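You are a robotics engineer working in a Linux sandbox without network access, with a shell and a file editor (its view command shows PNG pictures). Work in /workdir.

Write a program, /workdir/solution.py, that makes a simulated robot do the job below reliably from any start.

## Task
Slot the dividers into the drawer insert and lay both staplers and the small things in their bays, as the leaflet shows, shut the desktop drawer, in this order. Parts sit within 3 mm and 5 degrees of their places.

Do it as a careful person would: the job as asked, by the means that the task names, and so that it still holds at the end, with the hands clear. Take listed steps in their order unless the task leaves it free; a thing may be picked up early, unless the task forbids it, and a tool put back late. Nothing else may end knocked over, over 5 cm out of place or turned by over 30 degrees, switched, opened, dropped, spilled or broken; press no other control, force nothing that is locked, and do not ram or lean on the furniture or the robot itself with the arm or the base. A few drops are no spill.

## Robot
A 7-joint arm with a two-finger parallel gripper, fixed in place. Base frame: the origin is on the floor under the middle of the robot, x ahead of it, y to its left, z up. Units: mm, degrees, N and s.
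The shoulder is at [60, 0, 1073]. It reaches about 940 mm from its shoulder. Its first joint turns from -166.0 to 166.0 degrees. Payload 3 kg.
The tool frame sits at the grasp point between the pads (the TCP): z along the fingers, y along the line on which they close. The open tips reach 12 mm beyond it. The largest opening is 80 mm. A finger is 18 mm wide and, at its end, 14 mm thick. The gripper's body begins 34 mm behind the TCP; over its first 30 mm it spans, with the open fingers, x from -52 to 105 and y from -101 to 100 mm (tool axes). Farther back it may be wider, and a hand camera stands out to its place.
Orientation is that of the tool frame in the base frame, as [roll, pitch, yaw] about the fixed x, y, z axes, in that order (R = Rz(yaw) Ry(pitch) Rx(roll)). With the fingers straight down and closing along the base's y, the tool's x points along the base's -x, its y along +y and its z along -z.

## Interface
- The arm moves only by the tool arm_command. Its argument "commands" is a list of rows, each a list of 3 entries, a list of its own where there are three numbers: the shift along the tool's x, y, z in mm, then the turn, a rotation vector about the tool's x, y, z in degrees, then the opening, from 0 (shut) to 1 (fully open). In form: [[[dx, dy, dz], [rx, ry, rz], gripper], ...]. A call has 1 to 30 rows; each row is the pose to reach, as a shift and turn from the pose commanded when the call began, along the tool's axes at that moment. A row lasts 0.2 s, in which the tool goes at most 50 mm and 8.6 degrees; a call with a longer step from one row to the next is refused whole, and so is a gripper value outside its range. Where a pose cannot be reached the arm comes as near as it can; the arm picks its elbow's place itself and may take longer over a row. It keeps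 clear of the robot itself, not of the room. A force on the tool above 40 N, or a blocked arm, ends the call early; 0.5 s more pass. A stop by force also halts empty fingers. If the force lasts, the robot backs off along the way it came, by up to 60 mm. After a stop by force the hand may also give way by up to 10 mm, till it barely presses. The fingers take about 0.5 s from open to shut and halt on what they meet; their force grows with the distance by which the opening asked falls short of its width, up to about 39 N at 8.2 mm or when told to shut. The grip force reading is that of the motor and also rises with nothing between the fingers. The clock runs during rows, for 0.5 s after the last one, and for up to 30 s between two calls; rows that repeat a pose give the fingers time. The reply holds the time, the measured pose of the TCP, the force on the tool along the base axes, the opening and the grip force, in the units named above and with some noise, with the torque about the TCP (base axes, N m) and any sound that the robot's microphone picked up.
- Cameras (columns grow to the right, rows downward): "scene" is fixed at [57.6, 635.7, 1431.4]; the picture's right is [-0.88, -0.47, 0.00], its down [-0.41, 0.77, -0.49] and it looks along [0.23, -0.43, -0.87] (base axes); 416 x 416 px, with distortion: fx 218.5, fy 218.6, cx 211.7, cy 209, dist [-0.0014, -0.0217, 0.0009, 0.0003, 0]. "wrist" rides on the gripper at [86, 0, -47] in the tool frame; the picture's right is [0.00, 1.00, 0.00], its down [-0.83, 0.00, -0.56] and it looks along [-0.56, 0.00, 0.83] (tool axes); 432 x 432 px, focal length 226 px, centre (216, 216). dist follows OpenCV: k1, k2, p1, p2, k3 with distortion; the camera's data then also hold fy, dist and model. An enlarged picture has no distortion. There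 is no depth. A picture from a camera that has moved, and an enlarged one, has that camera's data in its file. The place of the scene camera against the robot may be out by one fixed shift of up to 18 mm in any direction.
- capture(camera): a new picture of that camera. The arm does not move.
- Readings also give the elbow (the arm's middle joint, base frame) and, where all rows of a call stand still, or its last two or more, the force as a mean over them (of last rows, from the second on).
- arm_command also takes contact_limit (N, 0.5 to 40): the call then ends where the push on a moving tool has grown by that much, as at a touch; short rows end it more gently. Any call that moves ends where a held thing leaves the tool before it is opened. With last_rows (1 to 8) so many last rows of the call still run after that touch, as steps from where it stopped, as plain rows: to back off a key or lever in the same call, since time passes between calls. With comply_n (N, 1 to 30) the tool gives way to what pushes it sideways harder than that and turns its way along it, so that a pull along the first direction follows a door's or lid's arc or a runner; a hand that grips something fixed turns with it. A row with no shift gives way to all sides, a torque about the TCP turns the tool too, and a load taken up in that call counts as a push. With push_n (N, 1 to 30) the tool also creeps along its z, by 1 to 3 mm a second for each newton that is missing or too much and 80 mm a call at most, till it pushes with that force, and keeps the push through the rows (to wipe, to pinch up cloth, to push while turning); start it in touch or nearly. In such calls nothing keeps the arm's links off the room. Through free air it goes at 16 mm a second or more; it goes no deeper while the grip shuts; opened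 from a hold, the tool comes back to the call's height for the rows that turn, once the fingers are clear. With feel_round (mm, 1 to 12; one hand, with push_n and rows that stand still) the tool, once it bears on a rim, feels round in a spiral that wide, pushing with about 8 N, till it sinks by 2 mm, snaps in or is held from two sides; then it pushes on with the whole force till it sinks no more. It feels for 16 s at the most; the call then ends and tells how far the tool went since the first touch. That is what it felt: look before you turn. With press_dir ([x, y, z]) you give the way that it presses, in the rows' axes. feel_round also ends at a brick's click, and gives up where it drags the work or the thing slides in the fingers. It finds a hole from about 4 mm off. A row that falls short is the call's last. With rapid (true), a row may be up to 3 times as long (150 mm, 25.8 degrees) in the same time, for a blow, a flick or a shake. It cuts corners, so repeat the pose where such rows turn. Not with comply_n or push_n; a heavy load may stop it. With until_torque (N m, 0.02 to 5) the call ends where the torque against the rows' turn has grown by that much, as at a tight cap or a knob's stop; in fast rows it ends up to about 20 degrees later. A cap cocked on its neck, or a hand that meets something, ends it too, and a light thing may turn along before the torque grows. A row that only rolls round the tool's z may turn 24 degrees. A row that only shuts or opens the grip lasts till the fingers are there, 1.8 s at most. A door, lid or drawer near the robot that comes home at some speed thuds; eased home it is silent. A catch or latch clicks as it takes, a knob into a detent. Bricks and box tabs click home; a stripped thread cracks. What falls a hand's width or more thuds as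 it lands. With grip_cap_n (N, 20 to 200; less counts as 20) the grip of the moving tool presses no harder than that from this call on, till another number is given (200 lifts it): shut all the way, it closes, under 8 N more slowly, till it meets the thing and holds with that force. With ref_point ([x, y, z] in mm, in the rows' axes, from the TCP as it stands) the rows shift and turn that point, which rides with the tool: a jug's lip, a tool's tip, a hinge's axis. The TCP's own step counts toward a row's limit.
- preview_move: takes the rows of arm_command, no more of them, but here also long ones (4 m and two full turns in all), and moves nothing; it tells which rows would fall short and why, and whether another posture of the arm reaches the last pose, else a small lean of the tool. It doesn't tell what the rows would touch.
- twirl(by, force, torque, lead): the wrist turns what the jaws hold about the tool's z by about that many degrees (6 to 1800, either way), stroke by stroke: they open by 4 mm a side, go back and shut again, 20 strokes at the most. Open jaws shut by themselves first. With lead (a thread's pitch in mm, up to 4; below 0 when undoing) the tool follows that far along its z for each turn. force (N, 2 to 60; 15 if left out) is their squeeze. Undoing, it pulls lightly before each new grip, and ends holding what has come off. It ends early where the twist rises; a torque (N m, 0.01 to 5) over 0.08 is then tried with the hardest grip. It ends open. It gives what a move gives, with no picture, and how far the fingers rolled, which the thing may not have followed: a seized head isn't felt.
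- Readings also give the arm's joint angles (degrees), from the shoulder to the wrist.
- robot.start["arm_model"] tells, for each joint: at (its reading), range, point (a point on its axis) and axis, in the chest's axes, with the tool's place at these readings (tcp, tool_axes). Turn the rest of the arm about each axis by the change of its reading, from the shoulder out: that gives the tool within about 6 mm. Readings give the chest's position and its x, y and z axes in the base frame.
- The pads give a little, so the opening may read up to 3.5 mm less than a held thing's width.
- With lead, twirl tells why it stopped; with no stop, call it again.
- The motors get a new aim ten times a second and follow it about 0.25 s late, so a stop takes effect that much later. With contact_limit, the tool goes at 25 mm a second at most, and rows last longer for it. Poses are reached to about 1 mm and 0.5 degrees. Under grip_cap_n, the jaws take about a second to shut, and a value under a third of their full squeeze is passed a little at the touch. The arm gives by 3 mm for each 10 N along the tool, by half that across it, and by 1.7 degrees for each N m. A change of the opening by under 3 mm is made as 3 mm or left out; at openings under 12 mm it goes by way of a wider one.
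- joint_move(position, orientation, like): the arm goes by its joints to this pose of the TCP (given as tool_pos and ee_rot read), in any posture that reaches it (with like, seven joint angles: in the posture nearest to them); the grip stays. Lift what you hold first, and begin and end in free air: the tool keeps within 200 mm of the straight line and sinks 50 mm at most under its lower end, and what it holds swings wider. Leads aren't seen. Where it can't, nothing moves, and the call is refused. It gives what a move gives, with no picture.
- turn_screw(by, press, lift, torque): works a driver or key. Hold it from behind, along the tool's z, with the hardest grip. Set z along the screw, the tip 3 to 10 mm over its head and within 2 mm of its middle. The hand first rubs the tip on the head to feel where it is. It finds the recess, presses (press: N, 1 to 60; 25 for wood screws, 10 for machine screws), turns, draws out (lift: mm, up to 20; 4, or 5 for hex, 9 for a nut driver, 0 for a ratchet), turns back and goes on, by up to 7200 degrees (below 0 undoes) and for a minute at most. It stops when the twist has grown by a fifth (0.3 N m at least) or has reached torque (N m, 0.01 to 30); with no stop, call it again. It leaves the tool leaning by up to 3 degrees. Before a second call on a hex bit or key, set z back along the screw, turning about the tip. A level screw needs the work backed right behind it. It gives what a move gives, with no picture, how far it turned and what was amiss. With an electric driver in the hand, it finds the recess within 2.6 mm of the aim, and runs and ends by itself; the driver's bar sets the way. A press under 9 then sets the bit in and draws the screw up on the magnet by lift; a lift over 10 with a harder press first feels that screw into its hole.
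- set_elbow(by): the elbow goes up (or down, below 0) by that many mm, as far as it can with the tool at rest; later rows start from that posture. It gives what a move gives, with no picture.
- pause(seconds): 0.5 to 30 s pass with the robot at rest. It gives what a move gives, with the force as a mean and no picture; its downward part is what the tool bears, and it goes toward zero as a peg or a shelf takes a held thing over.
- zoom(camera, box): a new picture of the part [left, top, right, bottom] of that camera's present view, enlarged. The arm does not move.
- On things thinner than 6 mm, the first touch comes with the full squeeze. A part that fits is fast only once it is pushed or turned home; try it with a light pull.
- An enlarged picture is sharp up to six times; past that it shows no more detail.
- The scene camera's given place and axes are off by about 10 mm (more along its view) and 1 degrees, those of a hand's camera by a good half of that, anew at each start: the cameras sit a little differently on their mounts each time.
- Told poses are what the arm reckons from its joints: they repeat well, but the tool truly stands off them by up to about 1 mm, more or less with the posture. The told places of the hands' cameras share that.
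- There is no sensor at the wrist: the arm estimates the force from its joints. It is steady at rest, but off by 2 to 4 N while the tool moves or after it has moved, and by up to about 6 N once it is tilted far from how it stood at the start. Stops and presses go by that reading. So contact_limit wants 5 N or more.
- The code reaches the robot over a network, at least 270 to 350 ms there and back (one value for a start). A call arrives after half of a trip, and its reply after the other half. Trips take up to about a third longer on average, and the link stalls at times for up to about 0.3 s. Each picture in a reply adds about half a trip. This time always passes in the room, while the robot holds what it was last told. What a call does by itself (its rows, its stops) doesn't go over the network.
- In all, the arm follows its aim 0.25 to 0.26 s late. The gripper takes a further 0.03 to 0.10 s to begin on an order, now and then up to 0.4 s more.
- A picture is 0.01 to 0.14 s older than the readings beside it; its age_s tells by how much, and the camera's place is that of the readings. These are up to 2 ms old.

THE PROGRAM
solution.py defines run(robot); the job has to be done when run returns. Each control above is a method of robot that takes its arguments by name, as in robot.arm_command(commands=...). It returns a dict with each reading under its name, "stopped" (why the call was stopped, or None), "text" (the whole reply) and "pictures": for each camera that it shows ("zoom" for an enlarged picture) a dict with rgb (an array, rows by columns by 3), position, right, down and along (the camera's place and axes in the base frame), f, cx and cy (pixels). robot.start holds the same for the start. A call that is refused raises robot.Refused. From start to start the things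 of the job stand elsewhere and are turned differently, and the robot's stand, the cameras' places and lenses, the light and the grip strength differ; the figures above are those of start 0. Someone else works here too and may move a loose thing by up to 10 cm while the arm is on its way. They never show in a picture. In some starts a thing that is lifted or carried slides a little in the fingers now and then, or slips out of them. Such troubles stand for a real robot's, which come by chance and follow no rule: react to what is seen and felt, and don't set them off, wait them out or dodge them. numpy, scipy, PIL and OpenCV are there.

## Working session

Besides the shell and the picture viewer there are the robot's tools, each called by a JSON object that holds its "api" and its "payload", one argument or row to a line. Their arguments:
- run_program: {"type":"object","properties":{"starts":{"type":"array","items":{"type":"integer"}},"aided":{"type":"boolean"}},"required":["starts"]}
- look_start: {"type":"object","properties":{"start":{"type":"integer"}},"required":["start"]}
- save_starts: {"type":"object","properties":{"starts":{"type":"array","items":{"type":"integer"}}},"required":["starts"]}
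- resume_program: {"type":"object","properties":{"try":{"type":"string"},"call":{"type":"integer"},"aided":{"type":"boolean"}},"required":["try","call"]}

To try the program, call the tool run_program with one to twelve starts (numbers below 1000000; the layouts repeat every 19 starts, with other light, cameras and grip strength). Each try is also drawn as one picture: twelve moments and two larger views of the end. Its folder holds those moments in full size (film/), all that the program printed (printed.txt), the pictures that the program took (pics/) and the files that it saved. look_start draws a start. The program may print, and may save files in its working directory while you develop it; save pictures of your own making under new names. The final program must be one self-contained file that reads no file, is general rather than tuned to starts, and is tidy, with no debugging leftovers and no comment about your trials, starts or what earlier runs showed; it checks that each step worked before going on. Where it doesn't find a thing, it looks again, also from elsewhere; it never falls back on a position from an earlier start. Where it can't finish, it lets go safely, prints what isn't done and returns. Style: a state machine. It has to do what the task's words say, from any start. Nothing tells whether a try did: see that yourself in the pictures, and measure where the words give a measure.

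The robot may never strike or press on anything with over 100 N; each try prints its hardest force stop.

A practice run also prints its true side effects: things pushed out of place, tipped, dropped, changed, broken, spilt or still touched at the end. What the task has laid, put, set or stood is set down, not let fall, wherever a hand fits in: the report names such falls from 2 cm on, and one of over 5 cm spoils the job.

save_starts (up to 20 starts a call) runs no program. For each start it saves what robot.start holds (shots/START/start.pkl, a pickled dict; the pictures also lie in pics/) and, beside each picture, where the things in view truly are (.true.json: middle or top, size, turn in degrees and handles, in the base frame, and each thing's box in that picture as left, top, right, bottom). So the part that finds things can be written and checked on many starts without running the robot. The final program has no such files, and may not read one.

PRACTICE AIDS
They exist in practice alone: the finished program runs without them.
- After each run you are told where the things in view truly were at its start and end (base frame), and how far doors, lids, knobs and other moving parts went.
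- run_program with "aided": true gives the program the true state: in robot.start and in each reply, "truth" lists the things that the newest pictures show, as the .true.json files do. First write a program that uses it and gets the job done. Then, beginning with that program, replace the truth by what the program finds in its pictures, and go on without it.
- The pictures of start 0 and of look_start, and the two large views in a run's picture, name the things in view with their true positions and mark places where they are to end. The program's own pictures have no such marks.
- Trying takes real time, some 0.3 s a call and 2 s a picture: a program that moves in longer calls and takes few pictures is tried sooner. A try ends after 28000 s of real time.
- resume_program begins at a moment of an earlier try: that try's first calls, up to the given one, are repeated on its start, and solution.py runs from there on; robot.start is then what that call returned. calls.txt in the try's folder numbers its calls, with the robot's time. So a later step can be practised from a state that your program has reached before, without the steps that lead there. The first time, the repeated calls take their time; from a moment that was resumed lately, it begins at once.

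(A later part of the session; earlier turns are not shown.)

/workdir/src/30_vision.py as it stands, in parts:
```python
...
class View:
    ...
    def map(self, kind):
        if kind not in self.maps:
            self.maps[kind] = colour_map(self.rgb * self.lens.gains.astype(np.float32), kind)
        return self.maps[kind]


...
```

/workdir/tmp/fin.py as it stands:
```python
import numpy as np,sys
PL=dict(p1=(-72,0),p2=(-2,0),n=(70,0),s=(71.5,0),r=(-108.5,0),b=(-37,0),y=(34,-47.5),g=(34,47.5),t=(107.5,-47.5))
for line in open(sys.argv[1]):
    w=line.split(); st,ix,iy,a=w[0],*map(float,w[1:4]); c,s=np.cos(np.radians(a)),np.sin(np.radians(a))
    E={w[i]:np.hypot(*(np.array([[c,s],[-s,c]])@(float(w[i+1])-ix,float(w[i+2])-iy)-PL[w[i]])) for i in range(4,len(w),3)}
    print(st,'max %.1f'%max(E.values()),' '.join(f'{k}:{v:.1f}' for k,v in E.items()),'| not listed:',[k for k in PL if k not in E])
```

{"api": "resume_program", "payload": {
  "try": "036_start99",
  "call": 393
}}

```text
start 99: the program ran to its end; ended at 835 s after 0 calls; force stops 0; side effects: none; picture: runs/038_start99/film.png
truly, at the start (base frame, mm): plain divider middle [180.0, 770.0, 766.0], turned -40.0 degrees; plain divider middle [235.0, 723.0, 766.0], turned -40.0 degrees; notched divider middle [263.0, 700.0, 766.0], turned -40.0 degrees; short divider middle [209.0, 748.0, 766.0], turned -40.0 degrees; red stapler middle [559.0, 354.0, 773.0], turned 135.0 degrees; blue stapler middle [610.0, 303.0, 773.0], turned 135.0 degrees; yellow staple refill middle [771.0, 310.0, 759.0], turned -106.0 degrees; green staple remover middle [665.0, 274.0, 765.0], turned 141.0 degrees; orange tape roll middle [733.0, 226.0, 754.0], turned -138.0 degrees; desktop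 drawer middle [358.0, 485.0, 777.0], slid to 200.0 (shut 0.0, open 200.0)
truly, at the end (base frame, mm): plain divider middle [343.0, 574.0, 781.0], turned -45.0 degrees; plain divider middle [393.0, 524.0, 781.0], turned -45.0 degrees; notched divider middle [443.0, 474.0, 781.0], turned -45.0 degrees; short divider middle [444.0, 473.0, 781.0], turned -135.0 degrees; red stapler middle [317.0, 600.0, 788.0], turned 135.0 degrees; blue stapler middle [367.0, 549.0, 788.0], turned 135.0 degrees; yellow staple refill middle [384.0, 466.0, 774.0], turned -45.0 degrees; green staple remover middle [451.0, 533.0, 780.0], turned -45.0 degrees; orange tape roll middle [435.0, 413.0, 772.0], turned 72.0 degrees; desktop drawer middle [358.0, 485.0, 777.0], slid to 200.0 (shut 0.0, open 200.0); drawer insert middle [394.0, 523.0, 776.0], turned -45.0 degrees; desktop drawer unit middle [541.0, 668.0, 792.0], turned -45.0 degrees; divider rack middle [222.0, 735.0, 750.0], turned -40.0 degrees; stationery board middle [615.0, 297.0, 744.0], turned -45.0 degrees; drawer leaflet middle [767.0, 792.0, 873.0], turned -47.0 degrees
truly, parts that move: desktop drawer slides from 0 (shut) to 200 (open) mm: 200 at the start, 200 to 200 on the way, 200 at the end
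```

{"api": "resume_program", "payload": {
  "try": "036_start101",
  "call": 379
}}

```text
start 101: the program ran to its end; ended at 793 s after 0 calls; force stops 0; side effects: none; picture: runs/039_start101/film.png
truly, at the start (base frame, mm): plain divider middle [303.0, 680.0, 766.0], turned -50.0 degrees; plain divider middle [349.0, 624.0, 766.0], turned -50.0 degrees; notched divider middle [372.0, 597.0, 766.0], turned -50.0 degrees; short divider middle [327.0, 653.0, 766.0], turned -50.0 degrees; red stapler middle [700.0, 283.0, 773.0], turned 135.0 degrees; blue stapler middle [751.0, 232.0, 773.0], turned 135.0 degrees; yellow staple refill middle [745.0, 89.0, 759.0], turned 93.0 degrees; green staple remover middle [841.0, 135.0, 764.0], turned -104.0 degrees; orange tape roll middle [877.0, 209.0, 757.0], turned -64.0 degrees; desktop drawer middle [499.0, 414.0, 777.0], slid to 200.0 (shut 0.0, open 200.0)
truly, at the end (base frame, mm): plain divider middle [485.0, 499.0, 781.0], turned -45.0 degrees; plain divider middle [534.0, 450.0, 781.0], turned -45.0 degrees; notched divider middle [585.0, 399.0, 781.0], turned -45.0 degrees; short divider middle [586.0, 398.0, 781.0], turned -135.0 degrees; red stapler middle [459.0, 526.0, 788.0], turned 135.0 degrees; blue stapler middle [509.0, 475.0, 788.0], turned 135.0 degrees; yellow staple refill middle [526.0, 391.0, 774.0], turned -45.0 degrees; green staple remover middle [595.0, 459.0, 780.0], turned -45.0 degrees; orange tape roll middle [578.0, 338.0, 772.0], turned 86.0 degrees; desktop drawer middle [499.0, 414.0, 777.0], slid to 200.0 (shut 0.0, open 200.0); drawer insert middle [536.0, 448.0, 776.0], turned -45.0 degrees; desktop drawer unit middle [682.0, 598.0,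 792.0], turned -45.0 degrees; stationery board middle [757.0, 226.0, 744.0], turned -45.0 degrees; divider rack middle [338.0, 638.0, 750.0], turned -50.0 degrees; drawer leaflet middle [881.0, 745.0, 873.0], turned -44.0 degrees
truly, parts that move: desktop drawer slides from 0 (shut) to 200 (open) mm: 200 at the start, 200 to 200 on the way, 200 at the end
```

{"api": "resume_program", "payload": {
  "try": "036_start104",
  "call": 410
}}

```text
start 104: the program ran to its end; ended at 856 s after 0 calls; force stops 0; side effects: none; picture: runs/040_start104/film.png
truly, at the start (base frame, mm): plain divider middle [192.0, 700.0, 766.0], turned -47.0 degrees; plain divider middle [240.0, 647.0, 766.0], turned -47.0 degrees; notched divider middle [265.0, 620.0, 766.0], turned -47.0 degrees; short divider middle [217.0, 674.0, 766.0], turned -47.0 degrees; red stapler middle [559.0, 283.0, 773.0], turned 135.0 degrees; blue stapler middle [609.0, 232.0, 773.0], turned 135.0 degrees; yellow staple refill middle [616.0, 54.0, 757.0], turned -30.0 degrees; green staple remover middle [736.0, 130.0, 757.0], turned 149.0 degrees; orange tape roll middle [730.0, 239.0, 757.0], turned -45.0 degrees; desktop drawer middle [358.0, 414.0, 777.0], slid to 200.0 (shut 0.0, open 200.0); divider rack middle [228.0, 660.0, 750.0], turned -47.0 degrees; drawer insert middle [394.0, 451.0, 776.0], turned -45.0 degrees
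truly, at the end (base frame, mm): plain divider middle [341.0, 501.0, 781.0], turned -45.0 degrees; plain divider middle [392.0, 452.0, 781.0], turned -45.0 degrees; notched divider middle [442.0, 401.0, 781.0], turned -45.0 degrees; short divider middle [443.0, 400.0, 781.0], turned -135.0 degrees; red stapler middle [315.0, 527.0, 788.0], turned 136.0 degrees; blue stapler middle [366.0, 477.0, 788.0], turned 135.0 degrees; yellow staple refill middle [384.0, 393.0, 774.0], turned -45.0 degrees; green staple remover middle [451.0, 462.0, 780.0], turned -45.0 degrees; orange tape roll middle [436.0, 342.0, 772.0], turned 45.0 degrees; desktop drawer middle [358.0, 414.0, 777.0], slid to 200.0 (shut 0.0, open 200.0); drawer insert middle [392.0, 451.0, 776.0], turned -45.0 degrees; desktop drawer unit middle [541.0, 598.0, 792.0], turned -45.0 degrees; stationery board middle [615.0, 226.0, 744.0], turned -45.0 degrees; divider rack middle [227.0, 661.0, 750.0], turned -47.0 degrees
truly, parts that move: desktop drawer slides from 0 (shut) to 200 (open) mm: 200 at the start, 200 to 200 on the way, 200 at the end
```

{"api": "resume_program", "payload": {
  "try": "036_start107",
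  "call": 388
}}

```text
start 107: the program ran to its end; ended at 805 s after 0 calls; force stops 0; side effects: none; picture: runs/041_start107/film.png
truly, at the start (base frame, mm): plain divider middle [212.0, 732.0, 766.0], turned -52.0 degrees; plain divider middle [256.0, 675.0, 766.0], turned -52.0 degrees; notched divider middle [278.0, 646.0, 766.0], turned -52.0 degrees; short divider middle [236.0, 704.0, 766.0], turned -52.0 degrees; red stapler middle [594.0, 318.0, 773.0], turned 135.0 degrees; blue stapler middle [593.0, 221.0, 773.0], turned -39.0 degrees; yellow staple refill middle [678.0, 176.0, 759.0], turned 47.0 degrees; green staple remover middle [753.0, 277.0, 765.0], turned -70.0 degrees; orange tape roll middle [773.0, 191.0, 754.0], turned -130.0 degrees; desktop drawer middle [393.0, 450.0, 777.0], slid to 200.0 (shut 0.0, open 200.0); drawer insert middle [429.0, 486.0, 776.0], turned -45.0 degrees
truly, at the end (base frame, mm): plain divider middle [378.0, 537.0, 781.0], turned -45.0 degrees; plain divider middle [428.0, 487.0, 781.0], turned -45.0 degrees; notched divider middle [478.0, 437.0, 781.0], turned -45.0 degrees; short divider middle [479.0, 435.0, 781.0], turned -135.0 degrees; red stapler middle [352.0, 564.0, 788.0], turned 135.0 degrees; blue stapler middle [403.0, 513.0, 788.0], turned 135.0 degrees; yellow staple refill middle [419.0, 429.0, 774.0], turned -45.0 degrees; green staple remover middle [487.0, 496.0, 780.0], turned -45.0 degrees; orange tape roll middle [470.0, 376.0, 772.0], turned -70.0 degrees; desktop drawer middle [393.0, 450.0, 777.0], slid to 200.0 (shut 0.0, open 200.0); drawer insert middle [429.0, 486.0, 776.0], turned -45.0 degrees; desktop drawer unit middle [576.0, 633.0, 792.0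], turned -45.0 degrees; divider rack middle [245.0, 689.0, 750.0], turned -52.0 degrees; stationery board middle [650.0, 262.0, 744.0], turned -45.0 degrees
truly, parts that move: desktop drawer slides from 0 (shut) to 200 (open) mm: 200 at the start, 200 to 200 on the way, 200 at the end
```

```bash
cd /workdir && cp tmp/final_036.py solution.py && md5sum solution.py
```

```text
ddec37b63074965a2bb950c1c19de9ed  solution.py
```

```bash
cd /workdir && cat > tmp/037.txt <<'EOF'
96 358 485 -45 p1 307 536 p2 356 486 n 407 436 s 408 435 r 281 561 b 332 511 y 348 427 g 416 496 t 401 375
99 394 523 -45 p1 343 574 p2 393 524 n 443 474 s 444 473 r 317 600 b 367 549 y 384 466 g 451 533 t 435 413
101 536 448 -45 p1 485 499 p2 534 450 n 585 399 s 586 398 r 459 526 b 509 475 y 526 391 g 595 459 t 578 338
104 392 451 -45 p1 341 501 p2 392 452 n 442 401 s 443 400 r 315 527 b 366 477 y 384 393 g 451 462 t 436 342
107 429 486 -45 p1 378 537 p2 428 487 n 478 437 s 479 435 r 352 564 b 403 513 y 419 429 g 487 496 t 470 376
EOF
python3 tmp/fin.py tmp/037.txt; for s in 96 97 98 99 100 101 102 103 104 105 106 107; do echo $s $(tail -42 runs/036_start$s/calls.txt | awk '{printf "%s", substr($4,1,1)}'); done; cat tmp/se.py
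```

```text
96 max 1.5 p1:0.1 p2:0.7 n:0.7 s:0.8 r:0.8 b:0.2 y:0.6 g:1.5 t:0.7 | not listed: []
99 max 1.5 p1:0.1 p2:0.6 n:0.7 s:0.8 r:0.4 b:0.9 y:0.8 g:0.8 t:1.5 | not listed: []
101 max 2.0 p1:0.1 p2:0.8 n:0.7 s:0.8 r:1.3 b:1.2 y:0.8 g:2.0 t:0.6 | not listed: []
104 max 2.0 p1:0.9 p2:1.5 n:0.7 s:0.6 r:0.8 b:0.2 y:1.6 g:2.0 t:1.7 | not listed: []
107 max 1.5 p1:0.1 p2:0.6 n:0.7 s:0.7 r:1.3 b:0.9 y:0.8 g:0.6 t:1.5 | not listed: []
96 aaaaaaazzazazazazzazazazazazazaaaaaaaaaaaa
97 aaaacaaaaaaaazzazazazazzazazazaaaaaaaaaaaa
98 aacaaaaaaaaaazzazazazazzazazazaaaaaaaaaaaa
99 aaaaaaazzazazazazzazazazazazazaaaaaaaaaaaa
100 aacaaaaaaaaaazzazazazazzazazazaaaaaaaaaaaa
101 aaaaaaazzazazazazzazazazazazazaaaaaaaaaaaa
102 acaaaaaaaaaaazzazazazazzazazazaaaaaaaaaaaa
103 acaaaaaaaaaaazzazazazazzazazazaaaaaaaaaaaa
104 azzazazazazzazazazazazazazazazaaaaaaaaaaaa
105 acaaaaaaaaaaazzazazazazzazazazaaaaaaaaaaaa
106 aaaaaaazzazazazazzazazazazazazaaaaaaaaaaaa
107 aaaaaaazzazazazazzazazazazazazaaaaaaaaaaaa
exec(open('/workdir/dev/t.py').read())
E={}
for pat in sys.argv[1:]:
  for path in sorted(glob.glob(f'/workdir/runs/{pat}*')):
    r=path.split('/')[-1]
    try: C=calls(r)
    except Exception as e: print(r,'no calls'); continue
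    if 'All parts' not in open(path+'/log.txt').read(): continue
    reps=[c[2] for c in C if c[2].get('pictures') and 'truth' in c[2]]
    rep=max(reps[-5:],key=lambda r:len(truth(r))); T=truth(rep); t=T.get('drawer insert')
    lens,d=state_at(r,10**6); I=shift(*t['centre'][:2])@pose(d.insert[:3,:3])
    for p in make_parts()[4:]:
        c=[x for x in T.values() if p.name.endswith(x['name'])]
        if c: E.setdefault(p.name,[]).append(apply(inv(I),c[0]['centre'])-p.place[:3,3])
for k,v in E.items():
    v=np.array(v); print(k,len(v),'mean',v.mean(0).round(2).tolist(),'sd',v.std(0).round(2).tolist(),'max %.1f'%norm(v,axis=1).max())
```

```bash
cd /workdir && cat > tmp/fin2.py <<'EOF'
import numpy as np,sys
PL=dict(r=(-108.5,0),b=(-37,0),y=(34,-47.5),g=(34,47.5),t=(107.5,-47.5))
E={k:[] for k in PL}
for f in sys.argv[1:]:
  for line in open(f):
    w=line.split(); st,ix,iy,a=w[0],*map(float,w[1:4]); c,s=np.cos(np.radians(a)),np.sin(np.radians(a))
    for i in range(4,len(w),3):
        if w[i] in PL: E[w[i]].append(np.array([[c,s],[-s,c]])@(float(w[i+1])-ix,float(w[i+2])-iy)-PL[w[i]])
for k,v in E.items(): v=np.array(v); print(k,len(v),v.mean(0).round(2),v.std(0).round(2))
EOF
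python3 tmp/fin2.py tmp/036.txt tmp/037.txt; python3 tmp/se.py 029 2>&1 | tail -8; for s in 76 77 78 79 80 81 82 83 84 85 86 87; do grep -A8 "FIND green" runs/029_start$s/log.txt | grep seen | tail -n +2 | cut -c1-150; grep misfits runs/029_start$s/log.txt | cut -c55-200; done
```

```text
r 12 [-0.29  0.03] [0.57 1.26]
b 17 [-0.07  0.21] [0.42 0.58]
y 17 [-0.08  0.12] [0.65 0.68]
g 17 [-0.04  0.87] [0.62 0.69]
t 14 [-0.11 -0.2 ] [0.76 0.97]
red stapler 12 mean [-0.2, -0.23, -0.5] sd [0.66, 0.62, 0.0] max 1.6
blue stapler 12 mean [-0.17, -0.27, -0.5] sd [0.59, 0.71, 0.0] max 1.9
orange tape roll 12 mean [-0.5, -0.81, -0.5] sd [0.74, 0.79, 0.0] max 2.6
green staple remover 12 mean [0.01, 0.09, -0.5] sd [0.71, 0.65, 0.0] max 1.9
yellow staple refill 12 mean [0.1, -0.1, 0.0] sd [0.5, 0.7, 0.0] max 1.5
   seen [466.3  15.7 757.5] yaw 77.2 tilt 0.0 | TRUE [465.1  16.7 757. ] yaw 76.7 tilt 0 [740.0, 775.0] misfit [432.2  77. ]
   seen [ 35.9  47.7 780.5] yaw 0.0 tilt 0.0 | TRUE [ 35.4  47.5 780. ] yaw -0.3 tilt 0 [763.0, 798.0] misfit [0. 0.]
   seen [437.6 -90.8 758. ] yaw 106.0 tilt 11.0 | TRUE [436.9 -89.9 758. ] yaw 105.7 tilt 11 [740.0, 775.0] misfit [404.3 106.1]
0.2], [1.2, 0.3], [0.7, 0.4], [0.4, 0.0], [0.4, 0.5], [1.0, 0.7]]
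   seen [ 33.5  45.6 780.5] yaw -0.2 tilt 0.0 | TRUE [ 33.   45.9 780. ] yaw -0.9 tilt 0 [763.0, 798.0] misfit [0. 0.]
   seen [ 397.6 -117.   759. ] yaw 128.0 tilt 0.0 | TRUE [ 397.6 -116.5  759. ] yaw 128.1 tilt 0 [748.0, 770.0] misfit [371.  128.3]
0.2], [0.5, 0.1], [1.2, 0.0], [1.8, 0.0], [0.4, 0.2], [1.4, 0.3]]
0.2], [0.8, 0.0], [1.2, 0.2], [0.4, 0.0], [0.5, 0.1], [1.6, 0.3]]
   seen [ 32.9  48.1 780.5] yaw 1.1 tilt 0.0 | TRUE [ 33.7  48.  780. ] yaw 1.0 tilt 0 [763.0, 798.0] misfit [2.3 1.1]
   seen [ 34.4  46.8 780.5] yaw -0.0 tilt 0.0 | TRUE [ 34.7  47.  780. ] yaw -1.0 tilt 0 [763.0, 798.0] misfit [0. 0.]
   seen [407.6 -74.2 759. ] yaw 111.1 tilt 0.0 | TRUE [407.6 -74.  759. ] yaw 111.0 tilt 0 [748.0, 770.0] misfit [374.4 111.1]
0.1], [0.6, 0.2], [0.7, 1.3], [0.4, 0.0], [0.5, 0.4], [1.4, 0.2]]
   seen [ 33.8  46.2 780.5] yaw 0.1 tilt 0.0 | TRUE [ 34.2  47.  780. ] yaw -0.1 tilt 0 [763.0, 798.0] misfit [0. 0.]
   seen [380.9 -74.2 759. ] yaw -104.9 tilt 0.0 | TRUE [381.2 -74.5 759. ] yaw -105.1 tilt 0 [748.0, 770.0] misfit [348.1 105. ]
0.2], [0.9, 0.3], [0.4, 0.2], [1.3, 0.0], [0.6, 0.0], [0.5, 0.9]]
   seen [ 32.   47.1 780.5] yaw 0.1 tilt 0.0 | TRUE [ 31.7  47.4 780. ] yaw 0.1 tilt 0 [763.0, 798.0] misfit [0. 0.]
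   seen [415.7 118.3 759. ] yaw -61.0 tilt 0.0 | TRUE [416.2 118.8 759. ] yaw -60.9 tilt 0 [748.0, 770.0] misfit [418.3  61. ]
0.1], [0.5, 0.2], [1.5, 0.4], [0.7, 0.0], [1.2, 0.3], [0.6, 0.3]]
   seen [503.1  58.7 757.5] yaw 14.7 tilt 0.0 | TRUE [504.3  58.9 757. ] yaw 14.6 tilt 0 [740.0, 775.0] misfit [471.1  14.1]
   seen [455.3  33.2 761.8] yaw 112.4 tilt 8.0 | TRUE [456.8  33.  762. ] yaw 111.6 tilt 9 [740.0, 784.0] misfit [423.2 111.8]
   seen [ 33.1  48.  780.5] yaw 0.6 tilt 0.0 | TRUE [ 33.3  47.6 780. ] yaw 1.6 tilt 0 [763.0, 798.0] misfit [0. 0.]
   seen [438.1 -98.9 757.1] yaw 160.0 tilt 13.9 | TRUE [439.7 -99.1 757. ] yaw 158.6 tilt 14 [740.0, 775.0] misfit [407.7 159. ]
0.1], [1.0, 0.4], [1.4, 0.3], [0.3, 0.0], [1.3, 0.9], [1.8, 0.5]]
   seen [ 35.3  49.6 780.5] yaw 0.2 tilt 0.0 | TRUE [ 35.4  49.7 780. ] yaw -0.3 tilt 0 [763.0, 798.0] misfit [0. 0.]
   seen [ 403.8 -109.   759. ] yaw 138.0 tilt 0.0 | TRUE [ 403. -110.  759.] yaw 137.7 tilt 0 [748.0, 770.0] misfit [373.9 137.7]
0.4], [1.6, 1.2], [1.0, 0.2], [1.1, 0.0], [1.6, 0.6], [1.6, 0.9]]
   seen [ 33.6  46.5 780.5] yaw -0.4 tilt 0.0 | TRUE [ 34.2  45.8 780. ] yaw 0.2 tilt 0 [763.0, 798.0] misfit [0. 0.]
   seen [ 413.8 -126.8  758.2] yaw 73.0 tilt 17.8 | TRUE [ 413.9 -128.1  758. ] yaw 72.2 tilt 16 [740.0, 776.0] misfit [389.1  74.5]
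0.0], [1.0, 0.6], [1.4, 0.7], [1.3, 0.0], [0.7, 1.1], [1.4, 0.2]]
   seen [ 35.6  47.  780.5] yaw 0.0 tilt 0.0 | TRUE [ 34.   46.4 780. ] yaw 1.1 tilt 0 [763.0, 798.0] misfit [0. 0.]
   seen [ 354.2 -123.2  759. ] yaw 125.0 tilt 0.0 | TRUE [ 353.2 -123.5  759. ] yaw 125.1 tilt 0 [748.0, 770.0] misfit [327.6 125. ]
0.1], [0.6, 0.3], [1.4, 0.3], [1.5, 0.0], [1.1, 0.9], [1.4, 0.8]]
   seen [ 35.7  47.2 780.5] yaw 0.0 tilt 0.0 | TRUE [ 35.6  47.  780. ] yaw 0.2 tilt 0 [763.0, 798.0] misfit [0. 0.]
   seen [ 437.7 -122.1  757.6] yaw 14.1 tilt 15.2 | TRUE [ 437.1 -122.1  757. ] yaw 15.2 tilt 15 [740.0, 775.0] misfit [409.1  21. ]
0.2], [0.4, 0.2], [0.5, 0.1], [1.2, 0.0], [0.4, 0.1], [1.2, 0.0]]
   seen [ 35.4  47.3 780.5] yaw 0.1 tilt 0.0 | TRUE [ 35.5  47.8 780. ] yaw -1.0 tilt 0 [763.0, 798.0] misfit [0. 0.]
   seen [421. -84. 759.] yaw 74.5 tilt 0.0 | TRUE [420.8 -84.6 759. ] yaw 75.0 tilt 0 [748.0, 770.0] misfit [387.4  74.4]
0.3], [0.8, 0.7], [0.7, 0.2], [0.7, 0.0], [0.4, 0.2], [1.5, 0.9]]
   seen [ 35.5  47.7 780.5] yaw -0.6 tilt 0.0 | TRUE [ 34.9  48.4 780. ] yaw -0.7 tilt 0 [763.0, 798.0] misfit [0. 0.]
   seen [383.4 -58.9 759. ] yaw -50.6 tilt 0.0 | TRUE [383.3 -58.8 759. ] yaw -50.7 tilt 0 [748.0, 770.0] misfit [349.4  50.1]
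0.2], [1.8, 1.0], [1.8, 0.4], [0.5, 0.0], [1.3, 0.7], [1.2, 0.2]]
```

{"api": "run_program", "payload": {
  "starts": [108,109,110,111,112,113,114,115,116,117,118,119],
  "aided": false
}}

```text
start 108: the program ran to its end; ended at 799 s after 388 calls; force stops 0; side effects: none; picture: runs/042_start108/film.png
truly, at the start (base frame, mm): plain divider middle [199.0, 584.0, 766.0], turned -34.0 degrees; plain divider middle [259.0, 544.0, 766.0], turned -34.0 degrees; notched divider middle [288.0, 524.0, 766.0], turned -34.0 degrees; short divider middle [229.0, 565.0, 766.0], turned -34.0 degrees; red stapler middle [629.0, 212.0, 773.0], turned 135.0 degrees; blue stapler middle [709.0, 188.0, 773.0], turned 152.0 degrees; yellow staple refill middle [680.0, 7.0, 759.0], turned -44.0 degrees; green staple remover middle [739.0, 107.0, 765.0], turned -45.0 degrees; orange tape roll middle [844.0, 93.0, 749.0], turned -174.0 degrees; desktop drawer middle [428.0, 343.0, 777.0], slid to 200.0 (shut 0.0, open 200.0); drawer insert middle [465.0, 380.0, 776.0], turned -45.0 degrees; divider rack middle [244.0, 554.0, 750.0], turned -34.0 degrees
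truly, at the end (base frame, mm): plain divider middle [553.0, 573.0, 781.0], turned -45.0 degrees; plain divider middle [603.0, 523.0, 781.0], turned -45.0 degrees; notched divider middle [653.0, 472.0, 781.0], turned -45.0 degrees; short divider middle [654.0, 471.0, 781.0], turned -135.0 degrees; red stapler middle [527.0, 597.0, 788.0], turned 135.0 degrees; blue stapler middle [577.0, 547.0, 788.0], turned 135.0 degrees; yellow staple refill middle [594.0, 464.0, 774.0], turned -45.0 degrees; green staple remover middle [661.0, 531.0, 780.0], turned -45.0 degrees; orange tape roll middle [646.0, 411.0, 772.0], turned -141.0 degrees; desktop drawer middle [570.0, 485.0, 777.0], slid to -0.0 (shut 0.0, open 200.0); desktop drawer unit middle [612.0, 527.0, 792.0], turned -45.0 degrees; drawer insert middle [604.0, 521.0, 776.0], turned -45.0 degrees; divider rack middle [243.0, 554.0, 750.0], turned -34.0 degrees; stationery board middle [686.0, 156.0, 744.0], turned -45.0 degrees; drawer leaflet middle [779.0, 701.0, 873.0], turned -48.0 degrees
truly, parts that move: desktop drawer slides from 0 (shut) to 200 (open) mm: 200 at the start, -0 to 200 on the way, -0 at the end
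All parts are in place and the drawer is shut.

start 109: the program ran to its end; ended at 853 s after 396 calls; force stops 0; side effects: none; picture: runs/042_start109/film.png
truly, at the start (base frame, mm): plain divider middle [175.0, 700.0, 766.0], turned -54.0 degrees; plain divider middle [218.0, 642.0, 766.0], turned -54.0 degrees; notched divider middle [239.0, 613.0, 766.0], turned -54.0 degrees; short divider middle [197.0, 672.0, 766.0], turned -54.0 degrees; red stapler middle [753.0, 391.0, 773.0], turned 105.0 degrees; blue stapler middle [631.0, 246.0, 773.0], turned -47.0 degrees; yellow staple refill middle [720.0, 211.0, 759.0], turned -15.0 degrees; green staple remover middle [781.0, 179.0, 757.0], turned -45.0 degrees; orange tape roll middle [801.0, 288.0, 757.0], turned -122.0 degrees; desktop drawer middle [428.0, 485.0, 777.0], slid to 200.0 (shut 0.0, open 200.0); stationery board middle [693.0, 300.0, 744.0], turned -45.0 degrees
truly, at the end (base frame, mm): plain divider middle [555.0, 712.0, 781.0], turned -45.0 degrees; plain divider middle [604.0, 662.0, 781.0], turned 135.0 degrees; notched divider middle [654.0, 611.0, 781.0], turned -45.0 degrees; short divider middle [655.0, 610.0, 781.0], turned -135.0 degrees; blue stapler middle [579.0, 688.0, 788.0], turned 135.0 degrees; yellow staple refill middle [596.0, 603.0, 774.0], turned -45.0 degrees; green staple remover middle [663.0, 671.0, 780.0], turned -45.0 degrees; orange tape roll middle [647.0, 551.0, 772.0], turned -91.0 degrees; desktop drawer middle [570.0, 626.0, 777.0], slid to -0.0 (shut 0.0, open 200.0); desktop drawer unit middle [612.0, 668.0, 792.0], turned -45.0 degrees; drawer insert middle [605.0, 661.0, 776.0], turned -45.0 degrees; divider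 rack middle [207.0, 656.0, 750.0], turned -54.0 degrees; stationery board middle [693.0, 300.0, 744.0], turned -45.0 degrees; drawer leaflet middle [719.0, 911.0, 873.0], turned -45.0 degrees
truly, parts that move: desktop drawer slides from 0 (shut) to 200 (open) mm: 200 at the start, -0 to 200 on the way, -0 at the end
All parts are in place and the drawer is shut.

start 110: the program ran to its end; ended at 886 s after 419 calls; force stops 0; side effects: none; picture: runs/042_start110/film.png
truly, at the start (base frame, mm): plain divider middle [218.0, 799.0, 766.0], turned -50.0 degrees; plain divider middle [264.0, 744.0, 766.0], turned -50.0 degrees; notched divider middle [288.0, 716.0, 766.0], turned -50.0 degrees; short divider middle [242.0, 772.0, 766.0], turned -50.0 degrees; red stapler middle [594.0, 389.0, 773.0], turned 135.0 degrees; blue stapler middle [716.0, 471.0, 769.0], turned 46.0 degrees; yellow staple refill middle [593.0, 221.0, 759.0], turned -164.0 degrees; green staple remover middle [658.0, 277.0, 765.0], turned -146.0 degrees; orange tape roll middle [765.0, 345.0, 757.0], turned -45.0 degrees; desktop drawer middle [393.0, 520.0, 777.0], slid to 200.0 (shut 0.0, open 200.0); drawer insert middle [429.0, 557.0, 776.0], turned -45.0 degrees
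truly, at the end (base frame, mm): plain divider middle [568.0, 701.0, 781.0], turned -45.0 degrees; notched divider middle [620.0, 650.0, 781.0], turned -45.0 degrees; short divider middle [621.0, 649.0, 781.0], turned -135.0 degrees; blue stapler middle [543.0, 725.0, 788.0], turned 135.0 degrees; yellow staple refill middle [560.0, 642.0, 774.0], turned -45.0 degrees; green staple remover middle [628.0, 710.0, 780.0], turned -45.0 degrees; desktop drawer middle [534.0, 662.0, 777.0], slid to -0.0 (shut 0.0, open 200.0); desktop drawer unit middle [576.0, 704.0, 792.0], turned -45.0 degrees; drawer insert middle [570.0, 699.0, 776.0], turned -45.0 degrees; divider rack middle [252.0, 758.0, 750.0], turned -50.0 degrees; stationery board middle [650.0, 332.0, 744.0], turned -45.0 degrees; drawer leaflet middle [768.0, 869.0, 873.0], turned -44.0 degrees
truly, parts that move: desktop drawer slides from 0 (shut) to 200 (open) mm: 200 at the start, -0 to 200 on the way, -0 at the end
All parts are in place and the drawer is shut.

start 111: the program ran to its end; ended at 989 s after 445 calls; force stops 0; side effects: none; picture: runs/042_start111/film.png
truly, at the start (base frame, mm): plain divider middle [184.0, 627.0, 766.0], turned -54.0 degrees; plain divider middle [226.0, 568.0, 766.0], turned -54.0 degrees; notched divider middle [247.0, 539.0, 766.0], turned -54.0 degrees; short divider middle [207.0, 598.0, 766.0], turned -54.0 degrees; red stapler middle [594.0, 247.0, 773.0], turned 135.0 degrees; blue stapler middle [645.0, 197.0, 773.0], turned 135.0 degrees; yellow staple refill middle [608.0, 43.0, 756.0], turned -128.0 degrees; green staple remover middle [746.0, 103.0, 763.0], turned -98.0 degrees; orange tape roll middle [765.0,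 204.0, 757.0], turned -45.0 degrees; desktop drawer middle [393.0, 379.0, 777.0], slid to 200.0 (shut 0.0, open 200.0); divider rack middle [216.0, 583.0, 750.0], turned -54.0 degrees; drawer insert middle [429.0, 415.0, 776.0], turned -45.0 degrees
truly, at the end (base frame, mm): plain divider middle [520.0, 608.0, 781.0], turned -45.0 degrees; plain divider middle [570.0, 559.0, 781.0], turned -45.0 degrees; notched divider middle [620.0, 508.0, 781.0], turned -45.0 degrees; short divider middle [621.0, 507.0, 781.0], turned -135.0 degrees; red stapler middle [494.0, 634.0, 788.0], turned 135.0 degrees; blue stapler middle [544.0, 583.0, 788.0], turned 135.0 degrees; yellow staple refill middle [561.0, 500.0, 774.0], turned -45.0 degrees; green staple remover middle [628.0, 567.0, 780.0], turned -45.0 degrees; orange tape roll middle [613.0, 448.0, 772.0], turned -45.0 degrees; desktop drawer middle [534.0, 520.0, 777.0], slid to -0.0 (shut 0.0, open 200.0); desktop drawer unit middle [576.0, 562.0, 792.0], turned -45.0 degrees; drawer insert middle [571.0, 557.0, 776.0], turned -45.0 degrees; divider rack middle [215.0, 583.0, 750.0], turned -54.0 degrees; stationery board middle [651.0, 191.0, 744.0], turned -45.0 degrees; drawer leaflet middle [738.0, 745.0, 873.0], turned -48.0 degrees
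truly, parts that move: desktop drawer slides from 0 (shut) to 200 (open) mm: 200 at the start, -0 to 200 on the way, -0 at the end
SQUARE (short divider): it left the fingers
LAY (yellow staple refill): it left the fingers
All parts are in place and the drawer is shut.

start 112: the program ran to its end; ended at 848 s after 396 calls; force stops 0; side effects: none; picture: runs/042_start112/film.png
truly, at the start (base frame, mm): plain divider middle [246.0, 697.0, 766.0], turned -32.0 degrees; plain divider middle [307.0, 659.0, 766.0], turned -32.0 degrees; notched divider middle [338.0, 641.0, 766.0], turned -32.0 degrees; short divider middle [277.0, 680.0, 766.0], turned -32.0 degrees; red stapler middle [665.0, 318.0, 773.0], turned 135.0 degrees; blue stapler middle [736.0, 299.0, 773.0], turned -34.0 degrees; yellow staple refill middle [714.0, 108.0, 759.0], turned 47.0 degrees; green staple remover middle [771.0, 191.0, 765.0], turned -39.0 degrees; orange tape roll middle [836.0, 275.0, 757.0], turned -45.0 degrees; desktop drawer middle [464.0, 450.0, 777.0], slid to 200.0 (shut 0.0, open 200.0)
truly, at the end (base frame, mm): plain divider middle [641.0, 627.0, 781.0], turned -45.0 degrees; notched divider middle [691.0, 576.0, 781.0], turned -45.0 degrees; short divider middle [692.0, 575.0, 781.0], turned -135.0 degrees; blue stapler middle [616.0, 652.0, 788.0], turned 134.0 degrees; yellow staple refill middle [632.0, 568.0, 774.0], turned -45.0 degrees; green staple remover middle [699.0, 636.0, 780.0], turned -45.0 degrees; desktop drawer middle [605.0, 591.0, 777.0], slid to -0.0 (shut 0.0, open 200.0); desktop drawer unit middle [647.0, 633.0, 792.0], turned -45.0 degrees; drawer insert middle [641.0, 626.0, 776.0], turned -45.0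 degrees; divider rack middle [292.0, 669.0, 750.0], turned -32.0 degrees; stationery board middle [721.0, 262.0, 744.0], turned -45.0 degrees; drawer leaflet middle [820.0, 810.0, 873.0], turned -45.0 degrees
truly, parts that move: desktop drawer slides from 0 (shut) to 200 (open) mm: 200 at the start, -0 to 200 on the way, -0 at the end
All parts are in place and the drawer is shut.

start 113: the program ran to its end; ended at 874 s after 405 calls; force stops 0; side effects: none; picture: runs/042_start113/film.png
truly, at the start (base frame, mm): plain divider middle [163.0, 617.0, 766.0], turned -51.0 degrees; plain divider middle [208.0, 561.0, 766.0], turned -51.0 degrees; notched divider middle [231.0, 533.0, 766.0], turned -51.0 degrees; short divider middle [187.0, 590.0, 766.0], turned -51.0 degrees; red stapler middle [594.0, 248.0, 773.0], turned 135.0 degrees; blue stapler middle [567.0, 112.0, 773.0], turned -64.0 degrees; yellow staple refill middle [679.0, 209.0, 759.0], turned 46.0 degrees; green staple remover middle [742.0, 59.0, 757.0], turned 146.0 degrees; orange tape roll middle [765.0, 204.0, 757.0], turned -45.0 degrees; desktop drawer middle [393.0, 379.0, 777.0], slid to 200.0 (shut 0.0, open 200.0); drawer insert middle [429.0, 415.0, 776.0], turned -45.0 degrees; divider rack middle [197.0, 575.0, 750.0], turned -51.0 degrees; desktop drawer unit middle [576.0, 562.0, 792.0], turned -45.0 degrees
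truly, at the end (base frame, mm): plain divider middle [520.0, 608.0, 781.0], turned -45.0 degrees; plain divider middle [569.0, 559.0, 781.0], turned -45.0 degrees; notched divider middle [619.0, 508.0, 781.0], turned -45.0 degrees; short divider middle [621.0, 507.0, 781.0], turned -135.0 degrees; red stapler middle [493.0, 634.0, 788.0], turned 135.0 degrees; blue stapler middle [545.0, 585.0, 788.0], turned 135.0 degrees; yellow staple refill middle [560.0, 500.0, 774.0], turned -45.0 degrees; green staple remover middle [628.0, 567.0, 780.0], turned -45.0 degrees; orange tape roll middle [613.0, 447.0, 772.0], turned -45.0 degrees; desktop drawer middle [534.0, 520.0, 777.0], slid to -0.0 (shut 0.0, open 200.0); desktop drawer unit middle [576.0, 562.0, 792.0], turned -45.0 degrees; drawer insert middle [570.0, 557.0, 776.0], turned -45.0 degrees; divider rack middle [197.0, 575.0, 750.0], turned -51.0 degrees; stationery board middle [651.0, 191.0, 744.0], turned -45.0 degrees; drawer leaflet middle [767.0, 720.0, 873.0], turned -46.0 degrees
truly, parts that move: desktop drawer slides from 0 (shut) to 200 (open) mm: 200 at the start, -0 to 200 on the way, -0 at the end
SQUARE (short divider): it left the fingers
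All parts are in place and the drawer is shut.

start 114: the program ran to its end; ended at 877 s after 419 calls; force stops 0; side effects: none; picture: runs/042_start114/film.png
truly, at the start (base frame, mm): plain divider middle [140.0, 727.0, 766.0], turned -59.0 degrees; plain divider middle [177.0, 666.0, 766.0], turned -59.0 degrees; notched divider middle [196.0, 635.0, 766.0], turned -59.0 degrees; short divider middle [160.0, 697.0, 766.0], turned -59.0 degrees; red stapler middle [559.0, 354.0, 773.0], turned 135.0 degrees; blue stapler middle [573.0, 270.0, 773.0], turned -48.0 degrees; yellow staple refill middle [641.0, 149.0, 758.0], turned 61.0 degrees; green staple remover middle [729.0, 223.0, 762.0], turned 41.0 degrees; orange tape roll middle [730.0, 310.0, 757.0], turned -45.0 degrees; desktop drawer middle [358.0, 485.0, 777.0], slid to 200.0 (shut 0.0, open 200.0); drawer insert middle [394.0, 521.0, 776.0], turned -45.0 degrees; stationery board middle [615.0, 297.0, 744.0], turned -45.0 degrees; desktop drawer unit middle [541.0, 668.0, 792.0], turned -45.0 degrees
truly, at the end (base frame, mm): plain divider middle [483.0, 712.0, 781.0], turned -45.0 degrees; plain divider middle [533.0, 663.0, 781.0], turned 135.0 degrees; notched divider middle [583.0, 612.0, 781.0], turned 135.0 degrees; short divider middle [585.0, 611.0, 781.0], turned -135.0 degrees; blue stapler middle [509.0, 688.0, 788.0], turned 135.0 degrees; yellow staple refill middle [525.0, 604.0, 774.0], turned -45.0 degrees; green staple remover middle [592.0, 672.0, 780.0], turned -45.0 degrees; desktop drawer middle [499.0, 626.0, 777.0], slid to -0.0 (shut 0.0, open 200.0); desktop drawer unit middle [541.0, 668.0, 792.0], turned -45.0 degrees; drawer insert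 middle [534.0, 661.0, 776.0], turned -45.0 degrees; divider rack middle [168.0, 680.0, 750.0], turned -59.0 degrees; stationery board middle [615.0, 297.0, 744.0], turned -45.0 degrees; drawer leaflet middle [686.0, 867.0, 873.0], turned -41.0 degrees
truly, parts that move: desktop drawer slides from 0 (shut) to 200 (open) mm: 200 at the start, -0 to 200 on the way, -0 at the end
TAKE (yellow staple refill): the fingers closed to 0.0 mm instead of 36 mm
All parts are in place and the drawer is shut.

start 115: the program ran to its end; ended at 980 s after 452 calls; force stops 0; side effects: none; picture: runs/042_start115/film.png
truly, at the start (base frame, mm): plain divider middle [76.0, 671.0, 766.0], turned -41.0 degrees; plain divider middle [130.0, 623.0, 766.0], turned -41.0 degrees; notched divider middle [157.0, 599.0, 766.0], turned -41.0 degrees; short divider middle [104.0, 648.0, 766.0], turned -41.0 degrees; red stapler middle [523.0, 318.0, 773.0], turned 135.0 degrees; blue stapler middle [574.0, 267.0, 773.0], turned 135.0 degrees; yellow staple refill middle [556.0, 122.0, 759.0], turned 83.0 degrees; green staple remover middle [633.0, 213.0, 765.0], turned -45.0 degrees; orange tape roll middle [682.0, 142.0, 749.0], turned 109.0 degrees; desktop drawer middle [322.0, 450.0, 777.0], slid to 200.0 (shut 0.0, open 200.0); divider rack middle [116.0, 635.0, 750.0], turned -41.0 degrees
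truly, at the end (base frame, mm): plain divider middle [451.0, 677.0, 781.0], turned -45.0 degrees; plain divider middle [501.0, 628.0, 781.0], turned -45.0 degrees; notched divider middle [551.0, 577.0, 781.0], turned -45.0 degrees; short divider middle [552.0, 576.0, 781.0], turned -135.0 degrees; red stapler middle [426.0, 703.0, 788.0], turned 135.0 degrees; blue stapler middle [476.0, 653.0, 788.0], turned 135.0 degrees; yellow staple refill middle [493.0, 569.0, 774.0], turned -45.0 degrees; green staple remover middle [560.0, 636.0, 780.0], turned -45.0 degrees; orange tape roll middle [545.0, 517.0, 772.0], turned -132.0 degrees; desktop drawer middle [464.0, 591.0, 777.0], slid to -0.0 (shut 0.0, open 200.0); desktop drawer unit middle [505.0, 633.0, 792.0], turned -45.0 degrees; drawer insert middle [502.0, 627.0, 776.0], turned -45.0 degrees; divider rack middle [119.0, 633.0, 750.0], turned -41.0 degrees; stationery board middle [580.0, 262.0, 744.0], turned -45.0 degrees; drawer leaflet middle [708.0, 791.0, 873.0], turned -44.0 degrees
truly, parts that move: desktop drawer slides from 0 (shut) to 200 (open) mm: 200 at the start, -0 to 200 on the way, -0 at the end
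TAKE (orange tape roll): the fingers closed to 0.0 mm instead of 48 mm
All parts are in place and the drawer is shut.

start 116: the program ran to its end; ended at 867 s after 405 calls; force stops 0; side effects: none; picture: runs/042_start116/film.png
truly, at the start (base frame, mm): plain divider middle [597.0, 324.0, 766.0], turned -90.0 degrees; plain divider middle [596.0, 252.0, 766.0], turned -90.0 degrees; notched divider middle [596.0, 216.0, 766.0], turned -90.0 degrees; short divider middle [598.0, 288.0, 766.0], turned -90.0 degrees; red stapler middle [645.0, -245.0, 773.0], turned 90.0 degrees; blue stapler middle [645.0, -317.0, 773.0], turned 90.0 degrees; yellow staple refill middle [573.0, -418.0, 759.0], turned 21.0 degrees; green staple remover middle [670.0, -390.0, 765.0], turned 32.0 degrees; orange tape roll middle [700.0, -483.0, 749.0], turned -114.0 degrees; desktop drawer middle [596.0, -10.0, 777.0], slid to 200.0 (shut 0.0, open 200.0)
truly, at the end (base frame, mm): plain divider middle [847.0, 64.0, 781.0], turned -90.0 degrees; plain divider middle [847.0, -7.0, 781.0], turned -90.0 degrees; notched divider middle [847.0, -78.0, 781.0], turned -90.0 degrees; short divider middle [847.0, -80.0, 781.0], turned -180.0 degrees; red stapler middle [846.0, 100.0, 788.0], turned 91.0 degrees; blue stapler middle [847.0, 29.0, 788.0], turned 90.0 degrees; yellow staple refill middle [799.0, -42.0, 774.0], turned -90.0 degrees; green staple remover middle [895.0, -42.0, 780.0], turned -90.0 degrees; orange tape roll middle [800.0, -116.0, 772.0], turned 6.0 degrees; desktop drawer middle [796.0, -10.0, 777.0], slid to -0.0 (shut 0.0, open 200.0); desktop drawer unit middle [855.0, -10.0, 792.0], turned -90.0 degrees; drawer insert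 middle [846.0, -8.0, 776.0], turned -90.0 degrees; divider rack middle [597.0, 271.0, 750.0], turned -90.0 degrees; stationery board middle [645.0, -325.0, 744.0], turned -90.0 degrees; drawer leaflet middle [1103.0, 17.0, 873.0], turned -88.0 degrees
truly, parts that move: desktop drawer slides from 0 (shut) to 200 (open) mm: 200 at the start, -0 to 200 on the way, -0 at the end
LAY (red stapler): it left the fingers
All parts are in place and the drawer is shut.

start 117: the program ran to its end; ended at 904 s after 425 calls; force stops 0; side effects: none; picture: runs/042_start117/film.png
truly, at the start (base frame, mm): plain divider middle [225.0, 606.0, 766.0], turned -52.0 degrees; plain divider middle [270.0, 549.0, 766.0], turned -52.0 degrees; notched divider middle [292.0, 521.0, 766.0], turned -52.0 degrees; short divider middle [248.0, 578.0, 766.0], turned -52.0 degrees; red stapler middle [665.0, 247.0, 773.0], turned 135.0 degrees; blue stapler middle [716.0, 197.0, 773.0], turned 135.0 degrees; yellow staple refill middle [717.0, 93.0, 759.0], turned -150.0 degrees; green staple remover middle [802.0, 112.0, 765.0], turned -67.0 degrees; orange tape roll middle [836.0, 204.0, 757.0], turned -45.0 degrees; desktop drawer middle [464.0, 379.0, 777.0], slid to 200.0 (shut 0.0, open 200.0); divider rack middle [258.0, 563.0, 750.0], turned -52.0 degrees; drawer insert middle [500.0, 415.0, 776.0], turned -45.0 degrees
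truly, at the end (base frame, mm): plain divider middle [592.0, 606.0, 781.0], turned -45.0 degrees; plain divider middle [642.0, 557.0, 781.0], turned 135.0 degrees; notched divider middle [692.0, 506.0, 781.0], turned 135.0 degrees; short divider middle [693.0, 504.0, 781.0], turned -135.0 degrees; blue stapler middle [617.0, 581.0, 788.0], turned 135.0 degrees; yellow staple refill middle [633.0, 498.0, 774.0], turned -45.0 degrees; green staple remover middle [702.0, 565.0, 780.0], turned -45.0 degrees; desktop drawer middle [605.0, 520.0, 777.0], slid to -0.0 (shut 0.0, open 200.0); desktop drawer unit middle [647.0, 562.0, 792.0], turned -45.0 degrees; drawer insert middle [643.0, 555.0, 776.0], turned -45.0 degrees; divider rack middle [259.0, 563.0, 750.0], turned -51.0 degrees; stationery board middle [721.0, 191.0, 744.0], turned -45.0 degrees; drawer leaflet middle [856.0, 692.0, 873.0], turned -46.0 degrees
truly, parts that move: desktop drawer slides from 0 (shut) to 200 (open) mm: 200 at the start, -0 to 200 on the way, -0 at the end
TAKE (orange tape roll): it left the fingers
TAKE (yellow staple refill): it left the fingers
All parts are in place and the drawer is shut.

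start 118: the program ran to its end; ended at 854 s after 400 calls; force stops 0; side effects: none; picture: runs/042_start118/film.png
truly, at the start (base frame, mm): plain divider middle [180.0, 770.0, 766.0], turned -40.0 degrees; plain divider middle [235.0, 723.0, 766.0], turned -40.0 degrees; notched divider middle [263.0, 700.0, 766.0], turned -40.0 degrees; short divider middle [209.0, 748.0, 766.0], turned -40.0 degrees; red stapler middle [559.0, 354.0, 773.0], turned 135.0 degrees; blue stapler middle [609.0, 303.0, 773.0], turned 135.0 degrees; yellow staple refill middle [771.0, 310.0, 759.0], turned -106.0 degrees; green staple remover middle [665.0, 274.0, 765.0], turned 141.0 degrees; orange tape roll middle [733.0, 226.0, 754.0], turned -138.0 degrees; desktop drawer middle [358.0, 485.0, 777.0], slid to 200.0 (shut 0.0, open 200.0); drawer insert middle [394.0, 521.0, 776.0], turned -45.0 degrees; divider rack middle [222.0, 735.0, 750.0], turned -40.0 degrees
truly, at the end (base frame, mm): plain divider middle [486.0, 712.0, 781.0], turned -45.0 degrees; plain divider middle [535.0, 663.0, 781.0], turned -45.0 degrees; notched divider middle [586.0, 612.0, 781.0], turned -45.0 degrees; short divider middle [587.0, 610.0, 781.0], turned -135.0 degrees; red stapler middle [458.0, 739.0, 788.0], turned 135.0 degrees; blue stapler middle [511.0, 688.0, 788.0], turned 135.0 degrees; yellow staple refill middle [527.0, 604.0, 774.0], turned -44.0 degrees; green staple remover middle [595.0, 671.0, 780.0], turned -45.0 degrees; orange tape roll middle [579.0, 551.0, 772.0], turned 72.0 degrees; desktop drawer middle [499.0, 626.0, 777.0], slid to -0.0 (shut 0.0, open 200.0); desktop drawer unit middle [541.0, 668.0, 792.0], turned -45.0 degrees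; drawer insert middle [537.0, 661.0, 776.0], turned -45.0 degrees; divider rack middle [223.0, 734.0, 750.0], turned -40.0 degrees; stationery board middle [615.0, 297.0, 744.0], turned -45.0 degrees; drawer leaflet middle [767.0, 792.0, 873.0], turned -47.0 degrees
truly, parts that move: desktop drawer slides from 0 (shut) to 200 (open) mm: 200 at the start, -0 to 200 on the way, -0 at the end
All parts are in place and the drawer is shut.

start 119: the program ran to its end; ended at 869 s after 393 calls; force stops 0; side effects: none; picture: runs/042_start119/film.png
truly, at the start (base frame, mm): plain divider middle [110.0, 689.0, 766.0], turned -50.0 degrees; plain divider middle [156.0, 634.0, 766.0], turned -50.0 degrees; notched divider middle [179.0, 607.0, 766.0], turned -50.0 degrees; short divider middle [134.0, 663.0, 766.0], turned -50.0 degrees; red stapler middle [523.0, 318.0, 773.0], turned 135.0 degrees; blue stapler middle [574.0, 267.0, 773.0], turned 135.0 degrees; yellow staple refill middle [599.0, 107.0, 757.0], turned 114.0 degrees; green staple remover middle [693.0, 179.0, 762.0], turned -5.0 degrees; orange tape roll middle [694.0, 274.0, 757.0], turned -45.0 degrees; desktop drawer middle [322.0, 450.0, 777.0], slid to 200.0 (shut 0.0, open 200.0); divider rack middle [145.0, 648.0, 750.0], turned -50.0 degrees; drawer insert middle [359.0, 486.0, 776.0], turned -45.0 degrees
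truly, at the end (base frame, mm): plain divider middle [450.0, 677.0, 781.0], turned -45.0 degrees; plain divider middle [500.0, 628.0, 781.0], turned -45.0 degrees; notched divider middle [551.0, 578.0, 781.0], turned -44.0 degrees; short divider middle [552.0, 577.0, 781.0], turned -135.0 degrees; red stapler middle [423.0, 702.0, 788.0], turned 135.0 degrees; blue stapler middle [474.0, 652.0, 788.0], turned 136.0 degrees; yellow staple refill middle [492.0, 569.0, 774.0], turned -44.0 degrees; green staple remover middle [559.0, 637.0, 780.0], turned -45.0 degrees; orange tape roll middle [544.0, 517.0, 772.0], turned 45.0 degrees; desktop drawer middle [464.0, 591.0, 777.0], slid to -0.0 (shut 0.0, open 200.0); desktop drawer unit middle [506.0, 633.0, 792.0], turned -45.0 degrees; drawer insert middle [501.0, 627.0, 776.0], turned -45.0 degrees; divider rack middle [145.0, 647.0, 750.0], turned -50.0 degrees; stationery board middle [580.0, 262.0, 744.0], turned -45.0 degrees; drawer leaflet middle [664.0, 815.0, 873.0], turned -42.0 degrees
truly, parts that move: desktop drawer slides from 0 (shut) to 200 (open) mm: 200 at the start, -0 to 200 on the way, -0 at the end
All parts are in place and the drawer is shut.
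```

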